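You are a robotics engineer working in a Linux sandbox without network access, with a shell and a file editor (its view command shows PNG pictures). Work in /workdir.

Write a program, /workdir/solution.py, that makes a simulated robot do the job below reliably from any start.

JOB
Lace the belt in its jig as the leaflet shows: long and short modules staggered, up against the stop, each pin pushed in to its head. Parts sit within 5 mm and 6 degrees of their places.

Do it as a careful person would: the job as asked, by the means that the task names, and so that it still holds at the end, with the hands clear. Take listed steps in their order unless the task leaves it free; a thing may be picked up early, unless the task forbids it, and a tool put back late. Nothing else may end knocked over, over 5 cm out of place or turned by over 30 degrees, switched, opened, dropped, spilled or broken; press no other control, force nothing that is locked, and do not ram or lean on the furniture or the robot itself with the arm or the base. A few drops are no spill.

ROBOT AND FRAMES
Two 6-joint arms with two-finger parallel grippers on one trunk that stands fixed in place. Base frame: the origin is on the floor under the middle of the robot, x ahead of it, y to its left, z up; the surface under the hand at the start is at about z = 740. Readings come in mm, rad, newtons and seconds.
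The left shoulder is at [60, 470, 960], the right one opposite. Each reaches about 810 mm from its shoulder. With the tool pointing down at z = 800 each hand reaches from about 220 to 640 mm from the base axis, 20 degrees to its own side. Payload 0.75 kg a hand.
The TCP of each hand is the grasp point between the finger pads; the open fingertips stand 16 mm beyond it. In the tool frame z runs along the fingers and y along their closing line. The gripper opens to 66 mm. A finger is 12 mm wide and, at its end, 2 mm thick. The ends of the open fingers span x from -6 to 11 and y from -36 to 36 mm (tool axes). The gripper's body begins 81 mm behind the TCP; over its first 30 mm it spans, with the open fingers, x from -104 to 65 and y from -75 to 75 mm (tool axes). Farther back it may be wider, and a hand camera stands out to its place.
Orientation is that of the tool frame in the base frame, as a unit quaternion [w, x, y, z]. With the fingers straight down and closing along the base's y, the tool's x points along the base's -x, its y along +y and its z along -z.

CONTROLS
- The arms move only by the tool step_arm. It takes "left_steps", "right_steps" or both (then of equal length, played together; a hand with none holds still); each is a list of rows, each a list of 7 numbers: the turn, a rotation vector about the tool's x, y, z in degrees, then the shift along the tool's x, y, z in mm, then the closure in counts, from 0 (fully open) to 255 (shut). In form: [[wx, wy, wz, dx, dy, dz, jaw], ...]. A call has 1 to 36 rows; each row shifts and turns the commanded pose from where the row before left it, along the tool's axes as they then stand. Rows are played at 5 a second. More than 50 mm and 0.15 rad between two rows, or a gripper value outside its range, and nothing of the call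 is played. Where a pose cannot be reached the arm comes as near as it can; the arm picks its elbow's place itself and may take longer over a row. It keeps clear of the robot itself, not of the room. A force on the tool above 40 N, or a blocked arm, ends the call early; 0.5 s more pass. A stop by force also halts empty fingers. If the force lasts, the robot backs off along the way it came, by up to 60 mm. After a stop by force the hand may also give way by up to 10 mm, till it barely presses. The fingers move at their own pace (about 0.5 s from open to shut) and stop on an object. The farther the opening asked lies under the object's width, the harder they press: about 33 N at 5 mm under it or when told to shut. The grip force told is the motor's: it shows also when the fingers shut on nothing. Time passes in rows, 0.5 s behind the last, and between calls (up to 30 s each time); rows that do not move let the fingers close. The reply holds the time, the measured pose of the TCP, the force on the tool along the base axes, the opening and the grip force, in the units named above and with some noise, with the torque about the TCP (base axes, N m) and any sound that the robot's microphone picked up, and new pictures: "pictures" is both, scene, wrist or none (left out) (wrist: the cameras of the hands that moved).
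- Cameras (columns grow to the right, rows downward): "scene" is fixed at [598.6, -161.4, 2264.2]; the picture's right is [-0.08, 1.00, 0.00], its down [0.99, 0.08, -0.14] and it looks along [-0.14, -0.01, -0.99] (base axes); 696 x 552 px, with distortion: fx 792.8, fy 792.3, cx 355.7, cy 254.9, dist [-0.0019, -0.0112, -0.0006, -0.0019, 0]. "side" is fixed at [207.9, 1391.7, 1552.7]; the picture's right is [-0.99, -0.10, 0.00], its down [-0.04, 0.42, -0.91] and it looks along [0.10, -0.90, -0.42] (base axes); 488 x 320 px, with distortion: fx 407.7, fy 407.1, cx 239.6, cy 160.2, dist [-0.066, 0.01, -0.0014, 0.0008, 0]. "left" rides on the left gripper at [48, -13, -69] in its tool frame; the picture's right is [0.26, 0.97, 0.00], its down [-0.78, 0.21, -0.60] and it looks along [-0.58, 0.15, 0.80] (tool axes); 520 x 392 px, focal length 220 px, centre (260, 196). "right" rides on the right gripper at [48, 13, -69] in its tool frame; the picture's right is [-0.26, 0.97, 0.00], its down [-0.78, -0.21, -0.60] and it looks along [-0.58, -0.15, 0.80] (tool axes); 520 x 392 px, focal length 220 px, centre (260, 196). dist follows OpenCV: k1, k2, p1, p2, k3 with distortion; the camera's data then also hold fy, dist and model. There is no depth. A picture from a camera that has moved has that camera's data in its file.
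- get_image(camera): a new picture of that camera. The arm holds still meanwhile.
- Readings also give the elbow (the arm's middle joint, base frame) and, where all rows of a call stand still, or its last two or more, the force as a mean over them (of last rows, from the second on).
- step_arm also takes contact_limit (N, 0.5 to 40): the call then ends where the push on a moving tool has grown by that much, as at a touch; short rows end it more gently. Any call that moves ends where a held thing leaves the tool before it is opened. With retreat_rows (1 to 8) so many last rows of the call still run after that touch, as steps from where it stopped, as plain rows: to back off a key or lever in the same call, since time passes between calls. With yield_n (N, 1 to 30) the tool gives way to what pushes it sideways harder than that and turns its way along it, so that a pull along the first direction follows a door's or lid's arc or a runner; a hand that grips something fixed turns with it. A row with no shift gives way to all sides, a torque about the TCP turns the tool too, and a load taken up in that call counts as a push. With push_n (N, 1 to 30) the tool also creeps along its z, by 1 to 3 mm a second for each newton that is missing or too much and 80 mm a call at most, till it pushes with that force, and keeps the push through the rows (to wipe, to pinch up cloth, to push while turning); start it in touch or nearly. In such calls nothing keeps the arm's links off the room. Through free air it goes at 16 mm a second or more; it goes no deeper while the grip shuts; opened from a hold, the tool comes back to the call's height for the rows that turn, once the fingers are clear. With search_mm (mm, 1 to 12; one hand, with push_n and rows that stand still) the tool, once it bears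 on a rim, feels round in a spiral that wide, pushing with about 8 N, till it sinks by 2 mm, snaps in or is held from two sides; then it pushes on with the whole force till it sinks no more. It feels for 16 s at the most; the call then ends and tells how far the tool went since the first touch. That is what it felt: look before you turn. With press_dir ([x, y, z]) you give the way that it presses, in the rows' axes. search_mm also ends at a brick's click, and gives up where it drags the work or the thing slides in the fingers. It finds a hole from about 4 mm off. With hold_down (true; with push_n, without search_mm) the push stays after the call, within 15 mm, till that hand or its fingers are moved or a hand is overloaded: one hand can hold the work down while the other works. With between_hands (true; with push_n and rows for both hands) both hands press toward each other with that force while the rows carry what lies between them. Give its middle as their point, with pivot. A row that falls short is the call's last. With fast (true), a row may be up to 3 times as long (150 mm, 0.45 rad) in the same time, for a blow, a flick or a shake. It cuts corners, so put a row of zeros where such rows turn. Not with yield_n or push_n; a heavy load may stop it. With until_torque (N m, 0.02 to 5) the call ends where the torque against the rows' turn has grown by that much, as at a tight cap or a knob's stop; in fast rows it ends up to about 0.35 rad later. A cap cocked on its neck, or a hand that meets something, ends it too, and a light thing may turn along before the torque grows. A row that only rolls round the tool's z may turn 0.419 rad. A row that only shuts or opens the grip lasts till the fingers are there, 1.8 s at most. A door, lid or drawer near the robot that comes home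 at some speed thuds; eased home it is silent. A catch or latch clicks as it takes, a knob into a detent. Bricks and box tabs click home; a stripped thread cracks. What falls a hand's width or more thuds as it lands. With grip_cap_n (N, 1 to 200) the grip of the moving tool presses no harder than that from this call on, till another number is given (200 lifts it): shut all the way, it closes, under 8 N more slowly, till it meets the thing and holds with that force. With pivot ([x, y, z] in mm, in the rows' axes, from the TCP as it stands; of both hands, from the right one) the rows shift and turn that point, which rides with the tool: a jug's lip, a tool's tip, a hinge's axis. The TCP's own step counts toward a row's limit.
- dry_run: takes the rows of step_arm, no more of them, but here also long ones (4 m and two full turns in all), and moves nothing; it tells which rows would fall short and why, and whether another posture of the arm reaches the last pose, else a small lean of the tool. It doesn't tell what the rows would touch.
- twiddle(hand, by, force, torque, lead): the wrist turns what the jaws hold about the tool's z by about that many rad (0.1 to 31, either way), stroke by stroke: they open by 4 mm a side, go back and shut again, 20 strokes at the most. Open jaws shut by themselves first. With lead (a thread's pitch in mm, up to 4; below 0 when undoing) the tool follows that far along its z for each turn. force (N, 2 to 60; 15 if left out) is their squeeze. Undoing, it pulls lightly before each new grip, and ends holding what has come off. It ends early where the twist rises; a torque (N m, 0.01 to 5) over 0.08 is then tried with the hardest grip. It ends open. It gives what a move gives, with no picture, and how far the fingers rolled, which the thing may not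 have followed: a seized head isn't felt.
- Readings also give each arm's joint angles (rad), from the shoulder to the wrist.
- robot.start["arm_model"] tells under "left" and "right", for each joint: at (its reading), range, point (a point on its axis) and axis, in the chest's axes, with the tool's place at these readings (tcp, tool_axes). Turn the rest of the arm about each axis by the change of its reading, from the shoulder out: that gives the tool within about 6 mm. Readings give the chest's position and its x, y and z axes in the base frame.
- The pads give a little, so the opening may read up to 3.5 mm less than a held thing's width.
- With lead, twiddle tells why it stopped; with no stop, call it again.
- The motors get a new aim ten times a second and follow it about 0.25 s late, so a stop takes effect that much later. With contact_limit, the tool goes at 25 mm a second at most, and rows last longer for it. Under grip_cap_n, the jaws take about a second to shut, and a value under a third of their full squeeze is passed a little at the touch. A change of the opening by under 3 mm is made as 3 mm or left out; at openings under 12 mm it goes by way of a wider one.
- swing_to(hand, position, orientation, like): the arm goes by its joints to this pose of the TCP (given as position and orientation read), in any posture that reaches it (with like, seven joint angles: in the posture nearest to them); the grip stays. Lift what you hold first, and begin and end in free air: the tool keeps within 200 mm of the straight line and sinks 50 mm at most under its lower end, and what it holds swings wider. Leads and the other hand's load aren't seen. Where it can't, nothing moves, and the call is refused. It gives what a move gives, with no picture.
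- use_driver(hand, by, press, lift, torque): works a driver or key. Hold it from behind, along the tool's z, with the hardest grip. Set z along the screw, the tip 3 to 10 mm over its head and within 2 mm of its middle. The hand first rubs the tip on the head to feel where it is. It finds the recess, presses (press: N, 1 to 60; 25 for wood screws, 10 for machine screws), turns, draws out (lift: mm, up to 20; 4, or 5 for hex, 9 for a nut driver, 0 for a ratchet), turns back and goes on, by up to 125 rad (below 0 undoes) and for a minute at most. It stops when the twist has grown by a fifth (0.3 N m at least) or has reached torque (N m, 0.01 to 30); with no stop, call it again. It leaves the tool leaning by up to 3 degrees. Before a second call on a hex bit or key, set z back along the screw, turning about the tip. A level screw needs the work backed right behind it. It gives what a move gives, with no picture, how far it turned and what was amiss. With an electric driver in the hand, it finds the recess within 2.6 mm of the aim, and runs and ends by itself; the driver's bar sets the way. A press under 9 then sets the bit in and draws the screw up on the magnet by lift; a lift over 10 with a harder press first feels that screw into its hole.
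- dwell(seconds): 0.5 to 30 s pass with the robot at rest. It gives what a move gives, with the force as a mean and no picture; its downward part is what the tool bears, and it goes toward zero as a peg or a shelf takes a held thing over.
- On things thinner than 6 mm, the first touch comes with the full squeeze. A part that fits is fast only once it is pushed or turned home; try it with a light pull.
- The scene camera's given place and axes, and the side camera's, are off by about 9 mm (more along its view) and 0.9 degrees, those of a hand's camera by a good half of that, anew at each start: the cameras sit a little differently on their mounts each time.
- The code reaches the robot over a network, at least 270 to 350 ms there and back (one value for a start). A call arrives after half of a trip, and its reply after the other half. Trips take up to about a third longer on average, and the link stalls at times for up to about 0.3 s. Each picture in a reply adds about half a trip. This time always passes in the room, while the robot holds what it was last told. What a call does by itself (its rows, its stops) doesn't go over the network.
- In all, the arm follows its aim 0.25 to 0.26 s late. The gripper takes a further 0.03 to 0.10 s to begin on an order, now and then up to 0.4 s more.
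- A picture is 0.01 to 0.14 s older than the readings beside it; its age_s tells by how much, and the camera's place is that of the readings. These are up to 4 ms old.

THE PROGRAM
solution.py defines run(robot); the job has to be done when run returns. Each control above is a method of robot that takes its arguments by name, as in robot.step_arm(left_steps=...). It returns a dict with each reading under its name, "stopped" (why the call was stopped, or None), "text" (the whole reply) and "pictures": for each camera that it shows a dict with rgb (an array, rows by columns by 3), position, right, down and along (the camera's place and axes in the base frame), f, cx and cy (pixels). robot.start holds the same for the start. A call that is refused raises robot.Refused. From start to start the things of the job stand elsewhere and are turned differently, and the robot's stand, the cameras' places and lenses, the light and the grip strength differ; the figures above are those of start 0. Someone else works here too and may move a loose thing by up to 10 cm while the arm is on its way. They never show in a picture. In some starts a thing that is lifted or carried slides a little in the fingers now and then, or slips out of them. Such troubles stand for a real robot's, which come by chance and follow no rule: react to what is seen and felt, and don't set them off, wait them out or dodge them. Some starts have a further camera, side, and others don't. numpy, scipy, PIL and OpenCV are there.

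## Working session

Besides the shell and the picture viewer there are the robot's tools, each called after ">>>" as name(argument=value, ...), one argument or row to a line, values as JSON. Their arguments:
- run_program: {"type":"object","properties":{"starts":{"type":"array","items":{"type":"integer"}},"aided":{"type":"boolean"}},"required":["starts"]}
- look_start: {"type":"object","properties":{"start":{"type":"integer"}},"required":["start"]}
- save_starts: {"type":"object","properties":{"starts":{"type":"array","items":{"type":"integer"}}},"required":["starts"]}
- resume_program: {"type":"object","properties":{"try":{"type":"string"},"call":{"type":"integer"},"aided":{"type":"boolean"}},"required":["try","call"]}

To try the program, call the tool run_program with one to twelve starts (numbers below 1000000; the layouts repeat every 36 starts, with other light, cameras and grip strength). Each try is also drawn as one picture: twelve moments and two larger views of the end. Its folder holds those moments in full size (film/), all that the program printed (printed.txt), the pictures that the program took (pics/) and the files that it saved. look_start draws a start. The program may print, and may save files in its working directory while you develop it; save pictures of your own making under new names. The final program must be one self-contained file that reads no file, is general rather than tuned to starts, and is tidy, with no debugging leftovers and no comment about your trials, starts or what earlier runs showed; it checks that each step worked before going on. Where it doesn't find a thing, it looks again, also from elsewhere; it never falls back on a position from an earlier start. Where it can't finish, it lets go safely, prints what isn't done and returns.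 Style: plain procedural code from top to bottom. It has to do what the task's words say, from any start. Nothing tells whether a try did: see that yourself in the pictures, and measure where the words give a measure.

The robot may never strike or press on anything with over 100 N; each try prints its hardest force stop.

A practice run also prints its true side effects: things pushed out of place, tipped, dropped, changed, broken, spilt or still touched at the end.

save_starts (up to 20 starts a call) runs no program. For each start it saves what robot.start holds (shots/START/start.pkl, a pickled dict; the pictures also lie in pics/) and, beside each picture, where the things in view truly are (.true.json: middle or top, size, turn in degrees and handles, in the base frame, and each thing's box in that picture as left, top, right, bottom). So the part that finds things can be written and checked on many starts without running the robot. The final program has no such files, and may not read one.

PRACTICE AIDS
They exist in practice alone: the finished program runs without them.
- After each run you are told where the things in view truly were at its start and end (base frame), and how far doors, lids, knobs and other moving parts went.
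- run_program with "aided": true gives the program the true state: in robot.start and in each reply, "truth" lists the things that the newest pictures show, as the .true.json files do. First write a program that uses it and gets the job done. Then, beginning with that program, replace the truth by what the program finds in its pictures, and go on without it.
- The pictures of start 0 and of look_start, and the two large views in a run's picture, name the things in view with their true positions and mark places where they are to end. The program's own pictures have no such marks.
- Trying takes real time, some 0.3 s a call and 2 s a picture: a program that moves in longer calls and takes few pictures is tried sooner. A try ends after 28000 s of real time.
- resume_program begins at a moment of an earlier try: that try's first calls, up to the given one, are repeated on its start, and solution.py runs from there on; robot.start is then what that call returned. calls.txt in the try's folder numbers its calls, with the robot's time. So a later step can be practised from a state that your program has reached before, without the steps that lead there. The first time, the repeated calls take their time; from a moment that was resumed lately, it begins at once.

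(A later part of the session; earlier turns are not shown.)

```bash
cd /workdir && cat src/40_filter.py src/50_search.py
```

```text
# ---------------------------------------------------------------- the arms' geometry

def new_arm(start, hand):
    model = start["arm_model"][hand]
    axes, points = np.array(model["axis"])[JOINTS], np.array(model["point"])[JOINTS]
    base = shift(*start["chest position"])
    return SimpleNamespace(
        base=base, shoulder=apply(base, points[1]), points=points, axes=axes / norm(axes, axis=1, keepdims=True),
        at=np.array(model["at"])[JOINTS], limits=np.array(model["range"])[JOINTS],
        tool=pose(model["tcp"], Rotation.from_matrix(np.array(model["tool_axes"]).T).as_matrix()),
        joints=np.array(model["at"])[JOINTS], command=None, jaw=0.0, opening=FULL_OPENING, held=None,
        drift=np.zeros(6), drift_variance=SCATTER ** 2)


def forward(arm, joints):
    """The tool's pose at these joint angles, and the twist of each joint."""
    frame, axes, points = arm.base, [], []
    for axis, point, angle in zip(arm.axes, arm.points, joints - arm.at):
        axes.append(frame[:3, :3] @ axis)
        points.append(apply(frame, point))
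        spin = cv2.Rodrigues(axis * angle)[0]
        frame = frame @ pose(point - spin @ point, spin)
    return frame @ arm.tool, np.hstack([np.cross(points, axes), axes]).T


def refine(arm, joints, target):
    for _ in range(3):
        frame, twists = forward(arm, joints)
        joints = joints + np.linalg.lstsq(adjoint(inv(frame)) @ twists, to_twist(inv(frame) @ target), rcond=None)[0]
    return joints


def inverse(arm, target):
    """Joint angles for a tool pose with the elbow up and the wrist bent down, or None out of reach."""
    wrist = target[:3, 3] - HAND_LENGTH * target[:3, 2] - arm.shoulder
    if not 150 < norm(wrist) < ARM_LENGTH - 4:
        return None
    bend = 2 * np.arccos(norm(wrist) / ARM_LENGTH)
    joints = np.array([arm.axes[0, 2] * np.arctan2(wrist[1], wrist[0]),
                       np.arccos(wrist[2] / norm(wrist)) - bend / 2 - ELBOW_OFFSET, bend + ELBOW_OFFSET, 0, 1, 0])
    for joint, column in ((3, 2), (4, 2), (5, 0)):
        frame, twists = forward(arm, joints)
        axis, now, goal = twists[3:, joint], frame[:3, column], target[:3, column]
        joints[joint] += np.arctan2(axis @ np.cross(now, goal), now @ goal - (axis @ now) * (axis @ goal))
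    return refine(arm, joints, target)


# ---------------------------------------------------------------- the filter

def put(w, name, value, spread, parent=None):
    """Enter a pose or a set of joint errors into the filter, or start it afresh."""
    if name not in w.index:
        w.index[name] = slice(len(w.cov), len(w.cov) + 6)
        w.cov = np.pad(w.cov, (0, 6))
    index = w.index[name]
    w.value[name], w.parent[name] = value, parent
    w.cov[index, :] = w.cov[:, index] = 0
    w.cov[index, index] = np.diag(np.square(spread))


def loosen(w, name, spread, about=np.eye(4)):
    """Allow for a thing having been moved; about is a frame given in the thing's own."""
    root = adjoint(about) * spread
    w.cov[w.index[name], w.index[name]] += root @ root.T


def joint_errors(w, hand):
    return w.value[hand + " zero"] + w.value[hand + " bend"]


def chain(w, name):
    """Pose of a hand, camera or thing in the base frame, and its twist for each number in the filter."""
    jac = np.zeros((6, len(w.cov)))
    if name in HANDS:
        frame, twists = forward(w.arm[name], w.arm[name].joints + joint_errors(w, name))
        jac[:, w.index[name + " zero"]] = jac[:, w.index[name + " bend"]] = twists
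        return frame, jac
    frame, jac = chain(w, w.parent[name]) if w.parent[name] else (np.eye(4), jac)
    frame = frame @ w.value[name]
    jac[:, w.index[name]] += adjoint(frame)
    return frame, jac


def where(w, name):
    return chain(w, name)[0]


def relative(w, camera, name):
    """Pose of a thing in a camera's frame, and its twist for each number in the filter."""
    (eye, eye_jac), (frame, jac) = chain(w, camera), chain(w, name)
    return inv(eye) @ frame, adjoint(inv(frame)) @ (jac - eye_jac)


def update(w, camera, name, seen, noise):
    """Iterated Kalman step for one thing as one camera sees it."""
    before, change = dict(w.value), np.zeros(len(w.cov))
    for _ in range(3):
        place, jac = relative(w, camera, name)
        miss = to_twist(inv(seen.place) @ place) - jac @ change
        gain = w.cov @ jac.T @ inv(np.eye(6) + seen.information @ (jac @ w.cov @ jac.T + noise))
        change = gain @ (seen.pull - seen.information @ miss)
        for key, value in before.items():
            step = change[w.index[key]]
            w.value[key] = value + step if value.ndim == 1 else value @ from_twist(step)
    w.cov -= gain @ seen.information @ jac @ w.cov
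    w.cov = (w.cov + w.cov.T) / 2


def take_readings(w, reply):
    """Note joints and openings; the errors that change with posture fade as the joints move."""
    for hand, arm in w.arm.items():
        joints = np.array(reply[hand + "_joint angles"])[JOINTS]
        read = pose(reply[hand + "_position"], Rotation.from_quat(np.roll(reply[hand + "_orientation"], -1)).as_matrix())
        frame, twists = forward(arm, joints)
        scale = np.array([0.01, 0.01, 0.01, 1, 1, 1])
        jac = np.vstack([scale[:, None] * (adjoint(inv(frame)) @ twists), np.eye(6)])
        joints = joints + np.linalg.lstsq(jac, np.r_[scale * to_twist(inv(frame) @ read), np.zeros(6)], rcond=None)[0]
        moved, index = np.abs(joints - arm.joints), w.index[hand + " bend"]
        keep = np.exp(-norm(moved * (1, 1, 1, 0.5, 0.5, 0.25)) / 0.7)
        w.value[hand + " bend"] = w.value[hand + " bend"] * keep
        w.cov[index, :] *= keep
        w.cov[:, index] *= keep
        w.cov[index, index] += np.diag((1 - keep ** 2) * np.square(BEND_SPREAD) + np.minimum(moved / 3, 0.0005) ** 2)
        arm.joints, arm.opening = joints, reply[hand + "_opening"]


def new_world(robot):
    start = robot.start
    w = SimpleNamespace(robot=robot, value={}, parent={}, index={}, cov=np.zeros((0, 0)), kind={}, laid={}, laced=[],
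                        leaflet=np.zeros((0, 3)), arm={hand: new_arm(start, hand) for hand in HANDS})
    put(w, "scene camera", stated_camera(start["pictures"]["scene"]), amounts(10, 10, 15, 1, 1, 1))
    for hand in HANDS:
        put(w, hand + " zero", np.zeros(6), np.radians([1.5, 1.5, 1.5, 2.2, 2.2, 2.2]))
        put(w, hand + " bend", np.zeros(6), BEND_SPREAD)
        put(w, hand + " fingers", np.eye(4), np.zeros(6), hand)
    take_readings(w, start)
    for hand in HANDS:
        mount = inv(where(w, hand)) @ stated_camera(start["pictures"][hand])
        put(w, hand + " camera", mount, amounts(4, 4, 5, 0.6, 0.6, 0.6), hand)
    return w


# ---------------------------------------------------------------- looking

def visible_edges(w, view, name, place):
    eye, kind = inv(place)[:3, 3], w.kind.get(name)
    if kind is None:
        samples = finger_edges(w.arm[w.parent[name]].opening)
    else:
        samples = module_edges(kind, eye) if kind in CELLS else jig_edges(eye) if kind == "jig" else pin_edges(eye)
    points = apply(place, samples[:, :3])
    x, y = project(view.picture, points).T
    rows, columns = view.hidden.shape
    inside = (points[:, 2] > 25) & (x > 3) & (x < columns - 4) & (y > 3) & (y < rows - 4)
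    if kind is None:
        return samples[inside]
    inside[inside] = ~view.hidden[y[inside].astype(int), x[inside].astype(int)]
    frame = where(w, name)
    for other in w.kind:
        if inside.any() and other != name and w.kind[other] in CELLS:
            into = inv(where(w, other)) @ frame
            inside[inside] = ~covered(w.kind[other], apply(into, samples[inside, :3]), apply(into, eye))
    return samples[inside]


def sighting_noise(middle, eye):
    """Covariance of the error that all edges of one thing in one picture share."""
    ray = eye - middle
    far = max(norm(ray) / 100, 0.8)
    along = pose(middle, Rotation.align_vectors([ray], [(0, 0, 1)])[0].as_matrix())
    root = adjoint(along) * amounts(0.08 * far, 0.08 * far, 0.18 * far ** 2, 0.2 * far, 0.2 * far, 0.05 * far)
    return root @ root.T


def measure(w, view, name, widest=7.0):
    """Fit one thing's edges and feed the filter, unless its place is more than widest mm in doubt."""
    mean, jac = relative(w, view.camera, name)
    samples = visible_edges(w, view, name, mean)
    if len(samples) < 24:
        return False
    noise = sighting_noise(samples[:, :3].mean(0), inv(mean)[:3, 3])
    variances, directions = np.linalg.eigh(jac @ w.cov @ jac.T + noise)
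    root = directions * np.sqrt(np.maximum(variances, 0))
    pixels, normals, motion = linearise(view.picture, mean, samples)
    spread = np.percentile(norm(motion @ root, axis=(1, 2)), 70)
    if spread * np.median(apply(mean, samples[:, :3])[:, 2]) / view.picture["f"] > widest:
        return False
    if spread < 1.6:
        best = fit_edges(view, samples, mean, root, np.zeros(6), 2.0 + 2 * spread)
    else:
        fits = [fit_edges(view, samples, mean, root, start, min(3.0 + spread / 2, 14.0))
                for start in likely_starts(view, samples, pixels, normals, motion @ root, spread)]
        best = max(fits, key=lambda fit: fit.quality - 0.002 * fit.surprise ** 2)
        samples = visible_edges(w, view, name, best.place)
        if len(samples) < 24:
            return False
        best = fit_edges(view, samples, mean, root, np.linalg.solve(root, to_twist(inv(mean) @ best.place)), 3.0)
    view.quality[name] = best.quality
    if best.quality < GOOD_FIT or best.surprise > 7:
        return False
    update(w, view.camera, name, best, noise)
    view.seen.add(name)
    return True


def new_view(w, source, picture):
    image = balanced(picture["rgb"])
    hidden = np.zeros(image.shape[:2], bool)
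    if source in HANDS:
        hidden = finger_mask(picture, w.value[source + " camera"], w.arm[source].opening)
    return SimpleNamespace(picture=picture, camera=source + " camera", hidden=hidden, seen=set(), quality={},
                           channels=np.stack([contrast(image, channel) for channel in CHANNELS]))


def snapshot(w, source):
    return new_view(w, source, w.robot.get_image(camera=source)["pictures"][source])


def measure_around(w, view):
    """Measure everything near a hand camera that has not been measured in this view, nearest first."""
    eye = where(w, view.camera)[:3, 3]
    distance = {name: norm(where(w, name)[:3, 3] - eye) for name in w.kind}
    distance["jig"] -= 150
    for name in sorted(distance, key=distance.get):
        if distance[name] < 300 and name not in view.seen:
            measure(w, view, name, 80.0 if name == "jig" else 5.0)


# ---------------------------------------------------------------- searching

def loose(w, kind):
    fixed = [*w.laid.values(), *w.laced]
    return [name for name in w.kind if w.kind[name] == kind and name not in fixed and w.parent[name] is None]


def over_plate(w, place, margin=0.0):
    x, y = (inv(where(w, "jig")) @ place)[:2, 3]
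    return -margin < x < JIG_WIDTH + margin and -JIG_LENGTH - margin < y < margin


def taken(w, kind, place, but=None):
    """Whether a sighting falls on a thing that is known already."""
    for name, other in w.kind.items():
        offset = np.abs((inv(where(w, name)) @ place)[:2, 3])
        if name != but and (other in CELLS and kind in CELLS and (offset < (CELLS[other] * CELL / 2, 22)).all()
                            or other == kind == "pin" and (offset < (90, 9)).all()):
            return True
    return False


def anchor(w, view, name, sighted, spread):
    """Take a rough pose in the camera's frame, with this spread in mm, as a measurement; then try the edges."""
    saved = dict(w.value), w.cov.copy()
    information = np.diag([spread ** -2, spread ** -2, 0, 0, 0, np.radians(2.5) ** -2])
    sighting = SimpleNamespace(place=sighted, information=information, pull=np.zeros(6))
    update(w, view.camera, name, sighting, np.zeros((6, 6)))
    if measure(w, view, name, 40.0):
        return True
    w.value, w.cov = saved
    return False


def shows_head(w, view, name):
    """Whether the end of a pin that is taken for its point is too wide for that."""
    grid = [[(x, y, 0) for y in np.arange(-8, 8.1, 0.25)] for x in np.arange(-4, 9, 0.5) - PIN_HALF]
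    pixels = project(view.picture, apply(relative(w, view.camera, name)[0], grid)).astype(np.float32)
    blue = cv2.remap(view.channels[CHANNELS.index("pin")], pixels, None, cv2.INTER_LINEAR)
    return (blue > 0.45 * blue.max()).sum(1).max() * 0.25 > 8.5


def spot(w, view, name):
    """Find a thing that a hand camera does not show where it was expected."""
    kind, guess, camera = w.kind[name], where(w, name), where(w, view.camera)
    x, y, z = guess[:3, 3]
    found = detect(view.picture, camera, kind, z, (x - 210, x + 210, y - 210, y + 210), view.hidden)
    places = [place for score, place in found if score > 0.6 and not taken(w, kind, place, name)]
    places = [place @ turn("z", 180) if abs(wrap(heading(place) - heading(guess))) > 90 else place for place in places]
    places.sort(key=lambda place: norm(place[:3, 3] - guess[:3, 3]) + abs(wrap(heading(place) - heading(guess))))
    jac = relative(w, view.camera, name)[1]
    calibrated = np.trace((jac @ w.cov @ jac.T)[:2, :2]) < 10 ** 2
    for place in places[:2]:
        saved = dict(w.value), w.cov.copy()
        if calibrated:
            put(w, name, place, loose_spread(kind))
        if anchor(w, view, name, inv(camera) @ place, 4.0):
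            return True
        w.value, w.cov = saved
    return False


def loose_spread(kind):
    return amounts(60, 60, 1.0, 0, 0.3, 30) if kind == "pin" else amounts(60, 60, 0.05, 0.05, 0.05, 30)


def find_jig(w, view):
    camera = where(w, view.camera)
    for score, place in detect(view.picture, camera, "jig", TABLE + JIG_HEIGHT, BENCH)[:1]:
        put(w, "jig", place, loose_spread("jig"))
        w.kind["jig"] = "jig"
        if score < 0.65 or not anchor(w, view, "jig", inv(camera) @ place, 2.5):
            del w.kind["jig"]
    return "jig" in w.kind


def find_loose(w, view, kind):
    """Enter anew the loose things of one kind that the scene camera shows."""
    for name in loose(w, kind):
        del w.kind[name]
    camera = where(w, view.camera)
    level = TABLE + PIN_REST if kind == "pin" else TABLE
    for score, place in detect(view.picture, camera, kind, level, BENCH):
        if kind in CELLS and over_plate(w, place):
            place = shift(*(camera[:3, 3] - place[:3, 3]) * JIG_HEIGHT / (camera[2, 3] - level)) @ place
        if kind == "pin" and place[1, 0] > 0:
            place = place @ turn("z", 180)
        if score < 0.7 or taken(w, kind, place):
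            continue
        name = next(name for name in (f"{kind} {number}" for number in range(1, 99)) if name not in w.kind)
        put(w, name, place, loose_spread(kind))
        w.kind[name] = kind
        if not anchor(w, view, name, inv(camera) @ place, 2.0):
            del w.kind[name]


def find_leaflet(w, view):
    """Points on the leaflet, which stands beyond the stop and leans away from the robot."""
    corner = where(w, "jig")[:3, 3]
    xs, ys = corner[0] + np.arange(15, 240, 3.0), corner[1] + np.arange(-600, 450, 3.0)
    plane = np.stack([*np.meshgrid(xs, ys, indexing="ij"), np.full((len(xs), len(ys)), TABLE)], -1)
    pixels = project(view.picture, apply(inv(where(w, view.camera)), plane)).astype(np.float32)
    paper = (cv2.remap(view.channels[CHANNELS.index("module")], pixels, None, cv2.INTER_LINEAR) > 62).astype(np.uint8)
    paper = cv2.morphologyEx(paper, cv2.MORPH_CLOSE, np.ones((2, 2), np.uint8))
    shapes = cv2.findContours(paper, cv2.RETR_EXTERNAL, cv2.CHAIN_APPROX_SIMPLE)[0]
    if not shapes:
        return
    paper = cv2.drawContours(np.zeros_like(paper), [max(shapes, key=cv2.contourArea)], -1, 1, -1)
    paper = cv2.morphologyEx(paper, cv2.MORPH_OPEN, cv2.getStructuringElement(cv2.MORPH_ELLIPSE, (13, 13)))
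    columns = np.flatnonzero(paper.any(0))
    if len(columns) < 40:
        return
    front = np.c_[xs[paper.argmax(0)[columns]], ys[columns]]
    inner = front[len(front) // 4:-len(front) // 4]
    line = np.polyfit(inner[:, 1], inner[:, 0], 1)
    foot = front[np.abs(front[:, 0] - np.polyval(line, front[:, 1])) < 8, 1]
    lean = np.array([0.3, -0.3 * line[0], 1.0])
    w.leaflet = np.array([np.array([np.polyval(line, y), y, TABLE]) + height * lean
                          for y in np.linspace(foot[0] - 12, foot[-1] + 12, 25) for height in range(0, 301, 20)])


def look(w, hand, sought=None):
    """Take a picture with a hand camera and measure all that it shows; search for the sought thing."""
    view, held = snapshot(w, hand), w.arm[hand].held
    if held:
        pads = inv(w.value[held]) @ shift(z=TIP_Z - 4)
        for slip in (amounts(0.3, 0.03, 0.3, 0.05, 0.5, 0.05), amounts(2.5, 0.5, 2.5, 1.5, 6, 1.5)):
            loosen(w, held, slip, pads)
            if measure(w, view, held, 20.0):
                break
    if sought and not measure(w, view, sought):
        measure_around(w, view)
        if sought not in view.seen:
            spot(w, view, sought)
    measure_around(w, view)
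    return view
```

```bash
cd /workdir && cat src/60_move.py src/70_handle.py
```

```text
# ---------------------------------------------------------------- moving

def joints_for(w, hand, tool, margin=0.03):
    """The readings at which the tool truly has this pose, or None if the arm cannot take it."""
    arm = w.arm[hand]
    joints = inverse(arm, tool)
    if joints is None:
        return None
    joints = joints - joint_errors(w, hand)
    inside = (joints > arm.limits[:, 0] + margin).all() and (joints < arm.limits[:, 1] - margin).all()
    return joints if inside and joints[2] > 0.38 + margin and joints[4] > 0.15 + margin else None


def touches(tool, points, margin):
    """Whether any of the points comes within margin of the gripper's body or camera."""
    local = apply(inv(tool), points)
    return any(((local > np.subtract(low, margin)) & (local < np.add(high, margin))).all(1).any()
               for low, high in (((-104, -75, -260), (65, 75, -81)), ((-30, -45, -81), (68, 45, -52))))


def slack(arm, joints):
    """How far the command has to lead these joints at rest, and the dead band to either side of that."""
    reach = np.array([1.0, norm(forward(arm, joints)[0][:2, 3] - arm.shoulder[:2]) / 1000])
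    return reach @ SAG + arm.drift, reach @ DEAD_BAND


def play_rows(w, hand, commands, **options):
    """Send joint commands as rows of step_arm; False if the robot ended the call early."""
    arm = w.arm[hand]
    for first in range(0, len(commands), 36):
        rows = []
        for joints in commands[first:first + 36]:
            target = forward(arm, joints)[0]
            step = to_twist(inv(arm.command) @ target)
            rows.append([*np.degrees(step[3:]).tolist(), *step[:3].tolist(), arm.jaw])
            arm.command = target
        reply = w.robot.step_arm(**{hand + "_steps": rows}, pictures="none", **options)
        take_readings(w, reply)
        if reply["stopped"]:
            arm.command = forward(arm, arm.joints + slack(arm, arm.joints)[0])[0]
            arm.drift_variance = arm.drift_variance + 0.01 ** 2
            return False
    return True


def drive(w, hand, goals, speed=30.0, touching=False):
    """Go through joint readings, each joint led by its dead band, and leave the joints unstrained."""
    arm = w.arm[hand]
    start, commands = arm.joints, []
    for origin, goal in zip([start, *goals], goals):
        way = goal - origin
        length = max(norm(way[:3]) * 560, norm(way[3:5]) * 340, abs(way[3]) * 280 + abs(way[5]) * 280)
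        shares = np.linspace(0, 1, int(length / speed) + 2)[1:]
        if goal is goals[-1] and length / len(shares) > 8:
            shares = np.r_[shares[:-1], 1 - np.array([0.4, 0.12]) / len(shares), 1]
        sense, (lead, band) = np.sign(way) * (np.abs(way) > 0.0004), slack(arm, goal)
        commands += [origin + share * way + lead + sense * band for share in shares]
    if not play_rows(w, hand, commands + [commands[-1]] * 2 + [goals[-1] + lead]):
        return False
    arm.drift_variance = arm.drift_variance + 0.0004 ** 2 + (0.006 * norm(goals[-1] - start)) ** 2
    if not touching:
        gain = np.abs(sense) * arm.drift_variance / (arm.drift_variance + SCATTER ** 2)
        arm.drift = np.clip(arm.drift + gain * np.clip(goals[-1] - arm.joints, -0.012, 0.012), -0.03, 0.03)
        arm.drift_variance = arm.drift_variance * (1 - gain)
    return True


def move(w, hand, tools, speed=30.0, touching=False):
    goals = [joints_for(w, hand, tool, 0.0) for tool in tools]
    if any(goal is None for goal in goals):
        raise Trouble(f"the {hand} arm cannot reach a pose on its way")
    return drive(w, hand, goals, speed, touching)


def nudge(w, hand, point, target, tolerance, touching=False):
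    """One small move of a point that rides on the tool; the sticky joints take part only where it pays."""
    arm = w.arm[hand]
    tool, twists = forward(arm, arm.joints + joint_errors(w, hand))
    jac = adjoint(inv(tool @ point)) @ twists / tolerance[:, None]
    error = to_twist(inv(tool @ point) @ target) / tolerance
    options = []
    for big in product((False, True), repeat=3):
        use, step = np.r_[big, True, True, True], np.zeros(6)
        step[use] = np.linalg.solve(jac[:, use].T @ jac[:, use] + 100 * np.eye(use.sum()), jac[:, use].T @ error)
        options.append((norm(jac @ step - error) ** 2 + norm(jac * SCATTER * use) ** 2, step))
    return drive(w, hand, [arm.joints + min(options, key=lambda option: option[0])[1]], 6.0, touching)


def settle(w, hand, point, target, tolerance, tries=6):
    """Nudge until the point is within tolerance of the target; returns the worst share of the tolerance."""
    for remaining in range(tries, -1, -1):
        worst = np.abs(to_twist(inv(where(w, hand) @ point) @ target) / tolerance).max()
        if worst <= 1 or not remaining or not nudge(w, hand, point, target, tolerance):
            return worst


def raised(tool, height):
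    return shift(z=max(height - tool[2, 3], 0.0)) @ tool


def lowest(w, hand, joints):
    """Height of the lowest of the fingertips and the corners of what they hold."""
    arm, points = w.arm[hand], [(0, 0, TIP_Z)]
    if arm.held:
        x, y = (PIN_HALF, 0) if w.kind[arm.held] == "pin" else (CELLS[w.kind[arm.held]] * CELL / 2, HINGE + RADIUS)
        points += list(apply(w.value[arm.held], list(product((-x, x), (-y, y), (0,)))))
    return apply(forward(arm, joints + joint_errors(w, hand))[0], points)[:, 2].min()


def crossing(w, hand, start, end):
    """Joint readings on the way between two postures, lifted at the shoulder where the hand would dip."""
    floor, way = min(lowest(w, hand, start), lowest(w, hand, end)), []
    for joints in np.linspace(start, end, 2 + int(np.abs(end - start).max() / 0.4))[1:]:
        radius = norm(forward(w.arm[hand], joints)[0][:2, 3] - w.arm[hand].shoulder[:2])
        way.append(joints - np.eye(6)[1] * max(floor - lowest(w, hand, joints), 0) / radius)
    return way


def travel(w, hand, tool, height):
    """Rise to a height, cross over by the joints, round the leaflet if need be, and sink to the pose."""
    arm = w.arm[hand]
    here, goal = where(w, hand), joints_for(w, hand, tool, 0.0)
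    if goal is None:
        raise Trouble(f"the {hand} arm cannot reach a pose on its way")
    for back in (0, 60, 120, 180):
        ends = [raised(here, height), shift(x=-back) @ raised(here, height),
                shift(x=-back) @ raised(tool, height), raised(tool, height)]
        stops = [joints for joints in (arm.joints, *(joints_for(w, hand, end, 0.0) for end in ends), goal)
                 if joints is not None]
        path = np.vstack([np.linspace(a, b, 10) for a, b in zip(stops, stops[1:])])
        if not any(touches(forward(arm, joints + joint_errors(w, hand))[0], w.leaflet, 8.0) for joints in path):
            break
    goals = [joints for a, b in zip(stops, stops[1:]) if norm(b - a) > 0.004 for joints in crossing(w, hand, a, b)]
    return drive(w, hand, goals or [goal])


def set_opening(w, hand, opening):
    arm = w.arm[hand]
    arm.jaw = float(np.round(255 * (1 - opening / FULL_OPENING)))
    take_readings(w, w.robot.step_arm(**{hand + "_steps": [[0, 0, 0, 0, 0, 0, arm.jaw]] * 2}, pictures="none"))


def take_command(w, hand):
    """Make the commanded pose a known one again; the hand must be in free air."""
    arm = w.arm[hand]
    arm.drift, arm.drift_variance = np.zeros(6), SCATTER ** 2
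    arm.command = forward(arm, arm.joints + slack(arm, arm.joints)[0])[0]
    orientation = np.roll(Rotation.from_matrix(arm.command[:3, :3]).as_quat(), 1)
    take_readings(w, w.robot.swing_to(hand=hand, position=arm.command[:3, 3].tolist(), orientation=orientation.tolist(),
                                      like=np.insert(arm.joints, 2, 0.0).tolist()))


def park(w, hand, outward):
    """Put an arm aside, turned outward from straight ahead by so many degrees."""
    arm = w.arm[hand]
    azimuth = outward * np.sign(arm.shoulder[1])
    tool = lying(*arm.shoulder[:2], TABLE + 190, azimuth) @ shift(x=290) @ turn("y", 180)
    if norm(where(w, hand)[:2, 3] - tool[:2, 3]) > 40:
        travel(w, hand, tool, max(where(w, hand)[2, 3], TABLE + 130))


# ---------------------------------------------------------------- picking up and setting down

def pinch(tilt, tip):
    """The tool facing along y and leaning back by tilt, with the middle of its fingers' ends at tip."""
    facing = pose(rotation=[[0, 1, 0], [1, 0, 0], [0, 0, -1]])
    return shift(*tip) @ turn("x", tilt) @ facing @ shift(-(TIP_BACK + TIP_FRONT) / 2, 0, -TIP_Z)


def knuckle_grip(kind, cell, tilt):
    """The tool, in a module's frame, with its fingers in the gaps beside one rear knuckle."""
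    return pinch(tilt, (knuckle_x(kind, cell), -HINGE - 0.5, 3.0 + 4.9 * np.sin(np.radians(abs(tilt)))))


def across_grip(x, tilt):
    """The tool, in a module's frame, with its fingers outside the ends of two opposite knuckles."""
    lean = np.radians(tilt)
    return shift(x=x) @ turn("z", -90) @ pinch(tilt, (0, 4.9 * np.cos(lean) * (tilt > 15), 2.0 + 4.9 * np.sin(lean)))


def pin_grip(tilt):
    return shift(x=PIN_REACH - PIN_HALF) @ turn("z", 90) @ pinch(tilt, (0, 0, -5.5))


def can_work_at(w, hand, tool, rise, margin):
    """Whether the arm can take this pose and rise from it, clear of leaflet and jig."""
    if any(joints_for(w, hand, shift(z=z) @ tool, margin) is None for z in (0, rise)):
        return False
    top = [(x, -y, THICK) for x in range(-10, 151, 20) for y in range(-10, 271, 20)]
    return not touches(tool, w.leaflet, 15.0) and not touches(tool, apply(where(w, "jig"), top), 4.0)


def holding(w, hand):
    arm = w.arm[hand]
    return arm.held is not None and arm.opening > (6.5 if w.kind[arm.held] in CELLS else 2.0)


def take(w, hand, name, grip):
    """Pinch a loose thing and lift it; False if it was not where expected or did not come along."""
    arm, kind, planned = w.arm[hand], w.kind[name], where(w, name)
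    tip, above, tolerance = shift(z=TIP_Z), 17.0, amounts(1.6, 1.3, 1.6, 1.5, 2, 1.5)
    set_opening(w, hand, FULL_OPENING if kind in CELLS and abs(grip[1, 1]) > 0.7 else PINCH_OPENING)
    for height in (70.0, 35.0, above):
        tool = shift(z=height) @ where(w, name) @ grip
        if joints_for(w, hand, tool, 0.01) is None or touches(tool, w.leaflet, 5.0):
            return False
        if height == 70:
            travel(w, hand, tool, TABLE + 90)
            take_command(w, hand)
        else:
            move(w, hand, [tool], 15.0)
        view = look(w, hand, name)
        if name not in view.seen:
            del w.kind[name]
            return False
        if kind == "pin" and height == 70 and shows_head(w, view, name):
            put(w, name, where(w, name) @ turn("z", 180), amounts(3, 2, 1, 0, 0.3, 1))
            return False
        if height < 70 and np.abs(to_twist(inv(planned) @ where(w, name)) / amounts(8, 8, 8, 99, 8, 8)).max() > 1:
            return False
        planned = where(w, name)
    tool = planned @ grip
    settle(w, hand, tip, shift(z=above) @ tool @ tip, tolerance, 4)
    if not move(w, hand, [tool], 8.0) or settle(w, hand, tip, tool @ tip, tolerance, 4) > 2:
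        move(w, hand, [shift(z=40) @ tool], touching=True)
        return False
    set_opening(w, hand, 0.0)
    in_hand = inv(where(w, hand)) @ where(w, name)
    in_hand = shift(y=-(in_hand @ grip)[1, 3]) @ in_hand
    put(w, name, in_hand, np.zeros(6), hand)
    loosen(w, name, amounts(0.8, 0.7, 0.8, 1.5, 1.0, 1.5), inv(in_hand) @ tip)
    arm.held = name
    if holding(w, hand):
        move(w, hand, [shift(z=z) @ tool for z in (12, CARRY_HEIGHT)], 12.0)
    if holding(w, hand) and name in look(w, hand).seen:
        return True
    return give_up_load(w, hand)


def release(w, hand, level):
    """Open the fingers on a thing that rests at this level, and lift them off it."""
    arm = w.arm[hand]
    name, place, arm.held = arm.held, where(w, arm.held), None
    set_opening(w, hand, min(arm.opening + 9, FULL_OPENING))
    spread = amounts(1.0, 1.0, 1.0, 0, 1.5, 1.5) if w.kind[name] == "pin" else amounts(1.0, 1.0, 0.1, 0.1, 0.1, 1.5)
    put(w, name, lying(*place[:2, 3], level, heading(place)), spread)
    move(w, hand, [shift(z=z) @ where(w, hand) for z in (16, 40)], 10.0)


def give_up_load(w, hand):
    """Open a hand that has lost its load or cannot account for it; the thing is to be found anew."""
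    arm = w.arm[hand]
    name = arm.held
    if holding(w, hand):
        place = where(w, name)
        level = TABLE + JIG_HEIGHT * over_plate(w, place, 20) + 2 + HEAD_RADIUS * (w.kind[name] == "pin")
        move(w, hand, [shift(z=level - place[2, 3]) @ where(w, hand)], 10.0, touching=True)
    set_opening(w, hand, np.clip(arm.opening + 9, PINCH_OPENING, FULL_OPENING))
    move(w, hand, [raised(where(w, hand), TABLE + 90)], touching=True)
    del w.kind[name]
    w.parent[name] = arm.held = None
    return False


def gap_to_others(w, name, place):
    """Clearance of a module at this pose from the other things and from the jig."""
    half = CELLS[w.kind[name]] * CELL / 2
    points = apply(place, [(x, y, 0) for x in np.linspace(-half, half, 7) for y in np.linspace(-32, 32, 5)])
    gaps = []
    for other, kind in w.kind.items():
        if other != name:
            local = apply(inv(where(w, other)), points)[:, :2]
            middle, size = {"jig": ((55, -127), (100, 140)), "pin": (0, (PIN_HALF, HEAD_RADIUS))}.get(kind) or (
                0, (CELLS[kind] * CELL / 2, 32))
            gaps.append((np.abs(local - middle) - size).max(1).min())
    return min(gaps)


def free_spot(w, name, hand, grip, next_grip):
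    """Where this hand can set a module down for the right hand to take it with next_grip."""
    spots = [lying(x, y, TABLE, angle) for x in range(260, 481, 20) for y in range(-140, 181, 20)
             for angle in range(-180, 180, 30)]
    start = where(w, name)
    spots.sort(key=lambda spot: norm(spot[:3, 3] - start[:3, 3]) + abs(wrap(heading(spot) - heading(start))) / 2)
    for spot in spots:
        if (can_work_at(w, hand, spot @ grip, 70, 0.1)
                and any(can_work_at(w, "right", spot @ turn("z", half) @ next_grip, 70, 0.2) for half in (0, 180))
                and gap_to_others(w, name, spot) > 10):
            return spot
    return None


def bring_near(w, name, next_grip):
    """Move a module to where the right hand can take it; False if no hand can get at it."""
    kind, ways = w.kind[name], []
    tilts = (10, 0, 20, 28, 35)
    grips = [(abs(tilt - 10) / 20 + abs(knuckle_x(kind, cell)) / 20, knuckle_grip(kind, cell, tilt))
             for cell in range(0, CELLS[kind], 2) for tilt in tilts]
    grips += [(abs(tilt - 10) / 20 + 1 - x / 20, across_grip(x, tilt)) for x in (0, -CELL) for tilt in tilts]
    for hand, half, (cost, grip) in product(HANDS, (0, 180), grips):
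        tool = where(w, name) @ turn("z", half) @ grip
        if can_work_at(w, hand, tool, 70, 0.05):
            joints = joints_for(w, hand, tool)
            strain = max(0.8 - joints[2], 0.5 - joints[4], abs(joints[5]) - 2.7, 0)
            ways.append((cost + 6 * strain, hand, turn("z", half) @ grip))
    for _, hand, grip in sorted(ways, key=lambda way: way[0])[:8]:
        spot = free_spot(w, name, hand, grip, next_grip)
        if spot is not None:
            break
    else:
        return False
    park(w, "left" if hand == "right" else "right", 0)
    if take(w, hand, name, grip):
        travel(w, hand, shift(z=22) @ spot @ inv(w.value[name]), where(w, hand)[2, 3])
        if holding(w, hand):
            look(w, hand)
            move(w, hand, [shift(z=0.5) @ spot @ inv(w.value[name])], 8.0, touching=True)
        if holding(w, hand):
            release(w, hand, TABLE)
            look(w, hand, name)
        else:
            give_up_load(w, hand)
    return True
```

```bash
cd /workdir && cat src/80_job.py src/90_dev.py
```

```text
# ---------------------------------------------------------------- the belt

def survey(w, kinds):
    """Put the arms aside and find the loose things of these kinds with the scene camera."""
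    for hand in HANDS:
        park(w, hand, 40 if hand == "left" else 90)
    view = snapshot(w, "scene")
    if "jig" in w.kind:
        measure(w, view, "jig", 80.0)
    elif find_jig(w, view):
        find_leaflet(w, view)
    else:
        return
    for kind in kinds:
        find_loose(w, view, kind)


def get_bearings(w):
    """Find everything, then learn where the hand cameras sit and how far the right arm's readings are off."""
    for hand in HANDS:
        measure(w, new_view(w, hand, w.robot.start["pictures"][hand]), hand + " fingers", 80.0)
        take_command(w, hand)
    for _ in range(3):
        survey(w, ("long", "short", "pin"))
        if "jig" in w.kind:
            break
    else:
        raise Trouble("the jig was not found")
    seen = 0
    for x, y, z, angle in ((80, -150, 140, 180), (60, -170, 100, 90), (70, -130, 70, 20), (70, -190, 70, 40),
                           (90, -200, 120, 130)):
        tool = where(w, "jig") @ lying(x, y, z, angle) @ pinch(10, (0, 0, 0))
        if seen < 3 and can_work_at(w, "right", tool, 0, 0.05):
            travel(w, "right", tool, TABLE + 150)
            seen += "jig" in look(w, "right").seen
    if not seen:
        raise Trouble("the right hand's camera does not show the jig")
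    for hand in HANDS:
        set_opening(w, hand, PINCH_OPENING)
        measure(w, snapshot(w, hand), hand + " fingers", 80.0)


def slot(row, side):
    """Kind and place in the jig of the left (0) or right (1) module of a row, counted from the stop."""
    kind = ("long", "short")[(row + side) % 2]
    half = CELLS[kind] * CELL / 2
    return kind, shift(BELT_WIDTH - half if side else half, -HINGE - RADIUS - PITCH * row)


def displacement(w, name, row, side):
    """A module's pose as seen from its place in the belt."""
    return inv(where(w, "jig") @ slot(row, side)[1]) @ where(w, name)


def aim(w, row, side):
    """Where a module fits best between the rail and the modules that lie there already."""
    kind, place = slot(row, side)
    first = int(place[0, 3] / CELL - CELLS[kind] / 2)
    lows = [displacement(w, w.laid[row, 0], row, 0)[0, 3] - 1 if side else -0.5]
    highs, depths = [], [0.0] * (row == 0)
    for before in (0, 1) if row else ():
        other, other_place = slot(row - 1, before)
        for cell in range(0, CELLS[other], 2):
            tip = np.array([knuckle_x(other, cell), -HINGE - RADIUS, 0])
            x, y, _ = apply(displacement(w, w.laid[row - 1, before], row - 1, before), tip) - tip
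            number = int((other_place[0, 3] + tip[0]) / CELL) - first
            if 0 <= number < CELLS[kind]:
                lows.append(x - 1)
                depths.append(y)
            if 0 < number <= CELLS[kind]:
                highs.append(x + 1)
    x = (max(lows) + min(highs)) / 2 if row else max(lows) + (1.2 if side else 0.4)
    return where(w, "jig") @ place @ shift(x, np.mean(depths))


def tilt_for(w, row, side):
    """A lean of the tool at which the arm works well at this place in the belt."""
    kind, place = slot(row, side)
    for tilt in (10, 14, 6, 18, 2, 24, 30):
        grip = knuckle_grip(kind, CELLS[kind] // 2, tilt)
        joints = [joints_for(w, "right", where(w, "jig") @ place @ shift(0, y, z) @ grip, 0.07)
                  for y, z in ((3, 0), (-40, 0), (-40, 30))]
        if all(each is not None for each in joints):
            return tilt
    raise Trouble("the right arm cannot work in the jig")


def fetch(w, kind, grip):
    """Get a module of this kind into the right hand; returns its name."""
    for _ in range(10):
        if len(loose(w, kind)) < ROWS - sum(w.kind[name] == kind for name in w.laid.values()):
            survey(w, [kind])
        names = sorted(loose(w, kind), key=lambda name: norm(where(w, name)[:2, 3] - w.arm["right"].shoulder[:2])
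                       - 1000 * over_plate(w, where(w, name), 30))
        ways = [(name, half) for name in names for half in (0, 180)
                if can_work_at(w, "right", where(w, name) @ turn("z", half) @ grip, 70, 0.06)]
        if ways:
            name = ways[0][0]
            half = max((half for other, half in ways if other == name),
                       key=lambda half: joints_for(w, "right", where(w, name) @ turn("z", half) @ grip)[4])
            put(w, name, where(w, name) @ turn("z", half), amounts(2, 2, 0.05, 0.05, 0.05, 1.5))
            park(w, "left", 40)
            if take(w, "right", name, grip):
                return name
        elif names and not any(bring_near(w, name, grip) for name in names):
            raise Trouble(f"no {kind} module is within reach")
    raise Trouble(f"no {kind} module could be picked up")


def jostle(w, row):
    """Allow for the modules of a row and of the one before having been pushed a little."""
    for (other_row, _), name in w.laid.items():
        if other_row >= row - 1:
            loosen(w, name, amounts(0.6, 0.6, 0, 0, 0, 0.6))


def slide_in(w, name, row, side):
    """Slide the held module into its place; False if it does not get there."""
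    front, tolerance = shift(y=HINGE + RADIUS, z=RADIUS), amounts(0.45, 1.3, 1.2, 2.0, 1.0, 0.9)
    before = -17.5 if row else -5.0

    def tool_at(x, y, z):
        return aim(w, row, side) @ shift(x, y, z) @ inv(w.value[name])

    def miss(y, z):
        return to_twist(inv(aim(w, row, side) @ shift(0, y, z) @ front) @ where(w, name) @ front)

    def still_held():
        return holding(w, "right") and name in look(w, "right").seen

    travel(w, "right", tool_at(6, -38, CARRY_HEIGHT - JIG_HEIGHT), where(w, "right")[2, 3])
    if not still_held():
        return False
    move(w, "right", [tool_at(5, -32, 9), tool_at(2.5, before - 5, 3)], 10.0)
    if not still_held():
        return False
    for _ in range(8):
        if row:
            settle(w, "right", w.value[name] @ front, aim(w, row, side) @ shift(0, before, 1.5) @ front, tolerance)
            move(w, "right", [tool_at(0, before + 8, 1.5)], 3.0, touching=True)
            if miss(before + 8, 0)[1] < -2.5:
                jostle(w, row)
                if not still_held():
                    return False
        if miss(0, 0)[1] > -12.3 or not row:
            for beyond in (2.0, 3.5, 5.0):
                move(w, "right", [tool_at(0, beyond, 1.0)], 3.0, touching=True)
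                jostle(w, row)
                if not still_held():
                    return False
                if miss(0, 0)[1] > -0.5:
                    return True
                if miss(0, 0)[1] < -6:
                    break
        move(w, "right", [tool_at(0, before - 1, 1.5)], 6.0, touching=True)
    return False


def lay_module(w, row, side):
    kind = slot(row, side)[0]
    grip = knuckle_grip(kind, CELLS[kind] // 2, tilt_for(w, row, side))
    for _ in range(5):
        name = fetch(w, kind, grip)
        if not slide_in(w, name, row, side):
            give_up_load(w, "right")
            continue
        move(w, "right", [aim(w, row, side) @ shift(0, 0.3, 0.3) @ inv(w.value[name])], 3.0, touching=True)
        release(w, "right", TABLE + JIG_HEIGHT)
        jostle(w, row)
        if name in look(w, "right", name).seen:
            if np.abs(to_twist(inv(aim(w, row, side)) @ where(w, name)) / amounts(3, 2, 3, 3, 3, 3)).max() < 1:
                w.laid[row, side] = name
                return
    raise Trouble(f"a {kind} module does not go into row {row + 1}")


def mouth(w, hinge):
    """The open end of a hinge's bore, with x pointing out of the belt."""
    first, second = (apply(inv(where(w, "jig")) @ where(w, w.laid[row, 1]),
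                           (CELLS[slot(row, 1)[0]] * CELL / 2 - 0.5, y, RADIUS))
                     for row, y in ((hinge + 1, HINGE), (hinge, -HINGE)))
    return where(w, "jig") @ shift(first[0], 0.7 * first[1] + 0.3 * second[1], RADIUS)


def thread(w, name, hinge):
    """Put the point of the held pin through the first knuckles; False if it does not go in."""
    point, tolerance = shift(x=-PIN_HALF), amounts(1.5, 0.5, 0.6, 30, 1.0, 0.8)

    def tool_at(depth, z=0.0):
        return mouth(w, hinge) @ shift(PIN_HALF - depth, 0, z) @ inv(w.value[name])

    def miss(depth):
        return to_twist(inv(mouth(w, hinge) @ shift(x=-depth)) @ where(w, name) @ point)

    travel(w, "right", tool_at(-14, 22), where(w, "right")[2, 3])
    if not holding(w, "right") or name not in look(w, "right").seen:
        return False
    move(w, "right", [tool_at(-16, 3), tool_at(-9)], 8.0)
    look(w, "right")
    for _ in range(3):
        settle(w, "right", w.value[name] @ point, mouth(w, hinge) @ shift(x=3.5), tolerance)
        look(w, "right")
        if np.abs(miss(-3.5) / tolerance).max() < 1.3:
            break
    for depth in (6, 18, 40):
        move(w, "right", [tool_at(depth)], 3.0)
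        jostle(w, hinge + 1)
        look(w, "right")
    return True


def push_home(w, name, hinge):
    """Push on the head with the shut fingers until it meets the belt."""
    pusher = turn("z", 90) @ pinch(10, (0, -5.1, -8))
    head = where(w, name) @ shift(x=PIN_HALF)
    set_opening(w, "right", 0.0)
    for z in (35, 0):
        start = lying(*(where(w, name) @ shift(x=PIN_HALF))[:3, 3], heading(where(w, "jig")))
        travel(w, "right", start @ shift(10, 0, z) @ pusher, TABLE + 80 if z else 0)
        look(w, "right")
    for out in (90, 65, 40, 15, 4):
        head = mouth(w, hinge) @ shift(x=out)
        move(w, "right", [head @ pusher], 5.0, touching=True)
        tip = (inv(head) @ where(w, "right") @ inv(pusher))[0, 3]
        put(w, name, head @ shift(x=tip - PIN_HALF), amounts(2, 0.7, 0.7, 0, 0.5, 0.5))
        jostle(w, hinge + 1)
        look(w, "right")
    move(w, "right", [head @ shift(10, 0, z) @ pusher for z in (0, 30)], 10.0)
    look(w, "right")


def lace_pin(w, hinge):
    for _ in range(6):
        if not loose(w, "pin"):
            survey(w, ["pin"])
        names = [name for name in loose(w, "pin") if can_work_at(w, "right", where(w, name) @ pin_grip(PIN_TILT), 70, 0.05)]
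        if not names or not take(w, "right", names[0], pin_grip(PIN_TILT)):
            continue
        name = names[0]
        if not thread(w, name, hinge):
            give_up_load(w, "right")
            continue
        release(w, "right", TABLE + JIG_HEIGHT + RADIUS)
        look(w, "right")
        push_home(w, name, hinge)
        w.laced.append(name)
        return
    raise Trouble(f"pin {hinge + 1} could not be put in")


def run(robot):
    w = new_world(robot)
    try:
        get_bearings(w)
        for row in range(ROWS):
            for side in (0, 1):
                lay_module(w, row, side)
            if row:
                lace_pin(w, row - 1)
    except (Trouble, robot.Refused) as trouble:
        print(f"Not done: {trouble}.")
    for hand in HANDS:
        if w.arm[hand].held:
            give_up_load(w, hand)
        park(w, hand, 0)


# ================================================================ development only
import pickle, time, sys, os, traceback
np.set_printoptions(precision=1, suppress=True, linewidth=220, sign=" ")
DEV = SimpleNamespace(calls=0, pics=0, reply=None, cpu=time.process_time(), stop=None, resume=None, views=[], moves=[], w=None, verbose=1)
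#OPTIONS


class Spy:
    def __init__(self, robot):
        self.robot, self.start, self.Refused = robot, robot.start, robot.Refused

    def __getattr__(self, name):
        def call(**kw):
            DEV.calls += 1
            reply = getattr(self.robot, name)(**kw)
            DEV.reply = reply
            text = reply.get("text", "")
            if reply.get("stopped"):
                print(f"  !! call {DEV.calls} {name} stopped: {reply['stopped']}")
            for line in text.splitlines():
                if "sound" in line.lower() or "heard" in line.lower() or "short" in line.lower().split(":")[0]:
                    print(f"  !! call {DEV.calls}: {line[:200]}")
            return reply
        return call


def _deg(m):
    t = to_twist(m)
    return np.r_[t[:3], np.degrees(t[3:])]


def _wrap(name, before=None, after=None):
    f = globals()[name]

    def g(*a, **k):
        if before:
            before(*a, **k)
        r = f(*a, **k)
        if after:
            after(r, *a, **k)
        return r
    globals()[name] = g


def _after_look(view, w, hand, sought=None):
    DEV.pics += 1
    held = w.arm[hand].held
    jig = inv(where(w, "jig"))
    text = ""
    if held:
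        m = jig @ where(w, held)
        if w.kind[held] == "pin":
            m = m @ shift(x=-PIN_HALF)
        text = f"{held} in jig {_deg(m)} hand {_deg(w.value[held])[:3]}"
    elif sought in w.kind:
        text = f"{sought} at {where(w, sought)[:3, 3]} {heading(where(w, sought)):.1f}"
    q = " ".join(f"{n.replace('ong ', '').replace('hort ', '').replace('in ', '')}{'=' if n in view.seen else '!'}{int(v * 100)}" for n, v in view.quality.items())
    print(f"  look {DEV.pics} c{DEV.calls} {hand[0]} {sys._getframe(2).f_code.co_name} {text} o={w.arm[hand].opening} | {q}")
    marks = []
    for n in view.quality:
        if n in w.kind:
            M = relative(w, view.camera, n)[0]
            marks.append((n, n in view.seen, project(view.picture, apply(M, visible_edges(w, view, n, M)[:, :3])).astype(np.float32)))
    state = {k: v for k, v in vars(w).items() if k != "robot"}
    state["cov"] = w.cov.astype(np.float32)
    pickle.dump(dict(n=DEV.pics, hand=hand, picture={**view.picture, "rgb": cv2.imencode(".jpg", view.picture["rgb"], [1, 97])[1]}, marks=marks,
                     value=dict(w.value), kind=dict(w.kind), parent=dict(w.parent), joints=w.arm[hand].joints, truth=DEV.reply.get("truth")), open("views.pkl", "ab"))


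def _before_drive(w, hand, goals, *a, **k):
    DEV.from_ = w.arm[hand].joints, np.c_[w.arm[hand].drift, np.sqrt(w.arm[hand].drift_variance)]


def _after_drive(r, w, hand, goals, speed=30.0, touching=False):
    arm = w.arm[hand]
    DEV.moves.append((DEV.calls, hand, DEV.from_[0], goals, arm.joints, DEV.from_[1], touching, speed, DEV.reply.get(hand + "_force")))
    if DEV.verbose > 1:
        print(f"    drive c{DEV.calls} way {(goals[-1] - (goals[-2] if len(goals) > 1 else DEV.from_[0])) * 1e3} miss {(arm.joints - goals[-1]) * 1e3} F {DEV.reply.get(hand + '_force')}")


def _checkpoint(label):
    def f(w, *a):
        print(f"== {label} {a} call {DEV.calls} t={DEV.reply['time_s'] if DEV.reply and 'time_s' in DEV.reply else 0} cpu={time.process_time() - DEV.cpu:.0f}", flush=True)
        pickle.dump(({k: v for k, v in vars(w).items() if k != "robot"}, DEV.calls, DEV.pics), open(f"state_{DEV.calls}.pkl", "wb"))
        if DEV.stop == (label, *a):
            raise Trouble("stopped for development")
    return f


def _belt(r, w, *a):
    print("   belt", " ".join(f"{k[0]}{'LR'[k[1]]}{_deg(displacement(w, n, *k))[[0, 1, 5]]}" for k, n in w.laid.items()),
          " ".join(f"{n}{_deg(inv(where(w, 'jig')) @ where(w, n) @ shift(x=PIN_HALF - HEAD_THICK))[:3]}" for n in w.laced))


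_wrap("look", after=_after_look)
_wrap("drive", _before_drive, _after_drive)
_wrap("lay_module", _checkpoint("lay"), _belt)
_wrap("lace_pin", _checkpoint("pin"), _belt)
_wrap("survey", after=lambda r, w, kinds: print("  survey", kinds, {n: where(w, n)[:2, 3].round().tolist() for k in kinds for n in loose(w, k)}))
_wrap("take", lambda w, hand, name, grip: print(f"  take {hand} {name} {where(w, name)[:3, 3]} {heading(where(w, name)):.0f}"), lambda r, *a: r or print("  take FAILED"))
_wrap("give_up_load", lambda w, hand: print(f"  GIVE UP {hand} opening {w.arm[hand].opening}"))
_wrap("spot", after=lambda r, w, v, n: print("  spot", n, r))
_wrap("settle", lambda *a: setattr(DEV, "c0", DEV.calls), lambda r, *a: DEV.verbose > 1 and print(f"    settle {DEV.calls - DEV.c0} calls worst {r:.2f}"))
_run, _new_world, _bearings, _lay, _lace = run, new_world, get_bearings, lay_module, lace_pin


def new_world(robot):
    if DEV.resume:
        state, DEV.calls, DEV.pics = pickle.load(open(DEV.resume, "rb"))
        DEV.w = SimpleNamespace(robot=robot, **state)
    else:
        DEV.w = _new_world(robot)
    return DEV.w


def get_bearings(w):
    if not DEV.resume:
        _bearings(w)


def lay_module(w, row, side):
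    if (row, side) not in w.laid:
        _lay(w, row, side)


def lace_pin(w, hinge):
    if hinge >= len(w.laced):
        _lace(w, hinge)


def run(robot):
    t0 = time.time()
    try:
        _run(Spy(robot))
    except Exception:
        print("CRASH", traceback.format_exc()[-1500:])
    pickle.dump(DEV.moves, open("moves.pkl", "wb"))
    w = DEV.w
    print(f"END calls {DEV.calls} pics {DEV.pics} real {time.time() - t0:.0f}s cpu {time.process_time() - DEV.cpu:.0f}s laid {len(w.laid)} laced {len(w.laced)} zero", w.value["right zero"] * 1e3, w.value["left zero"] * 1e3)
```

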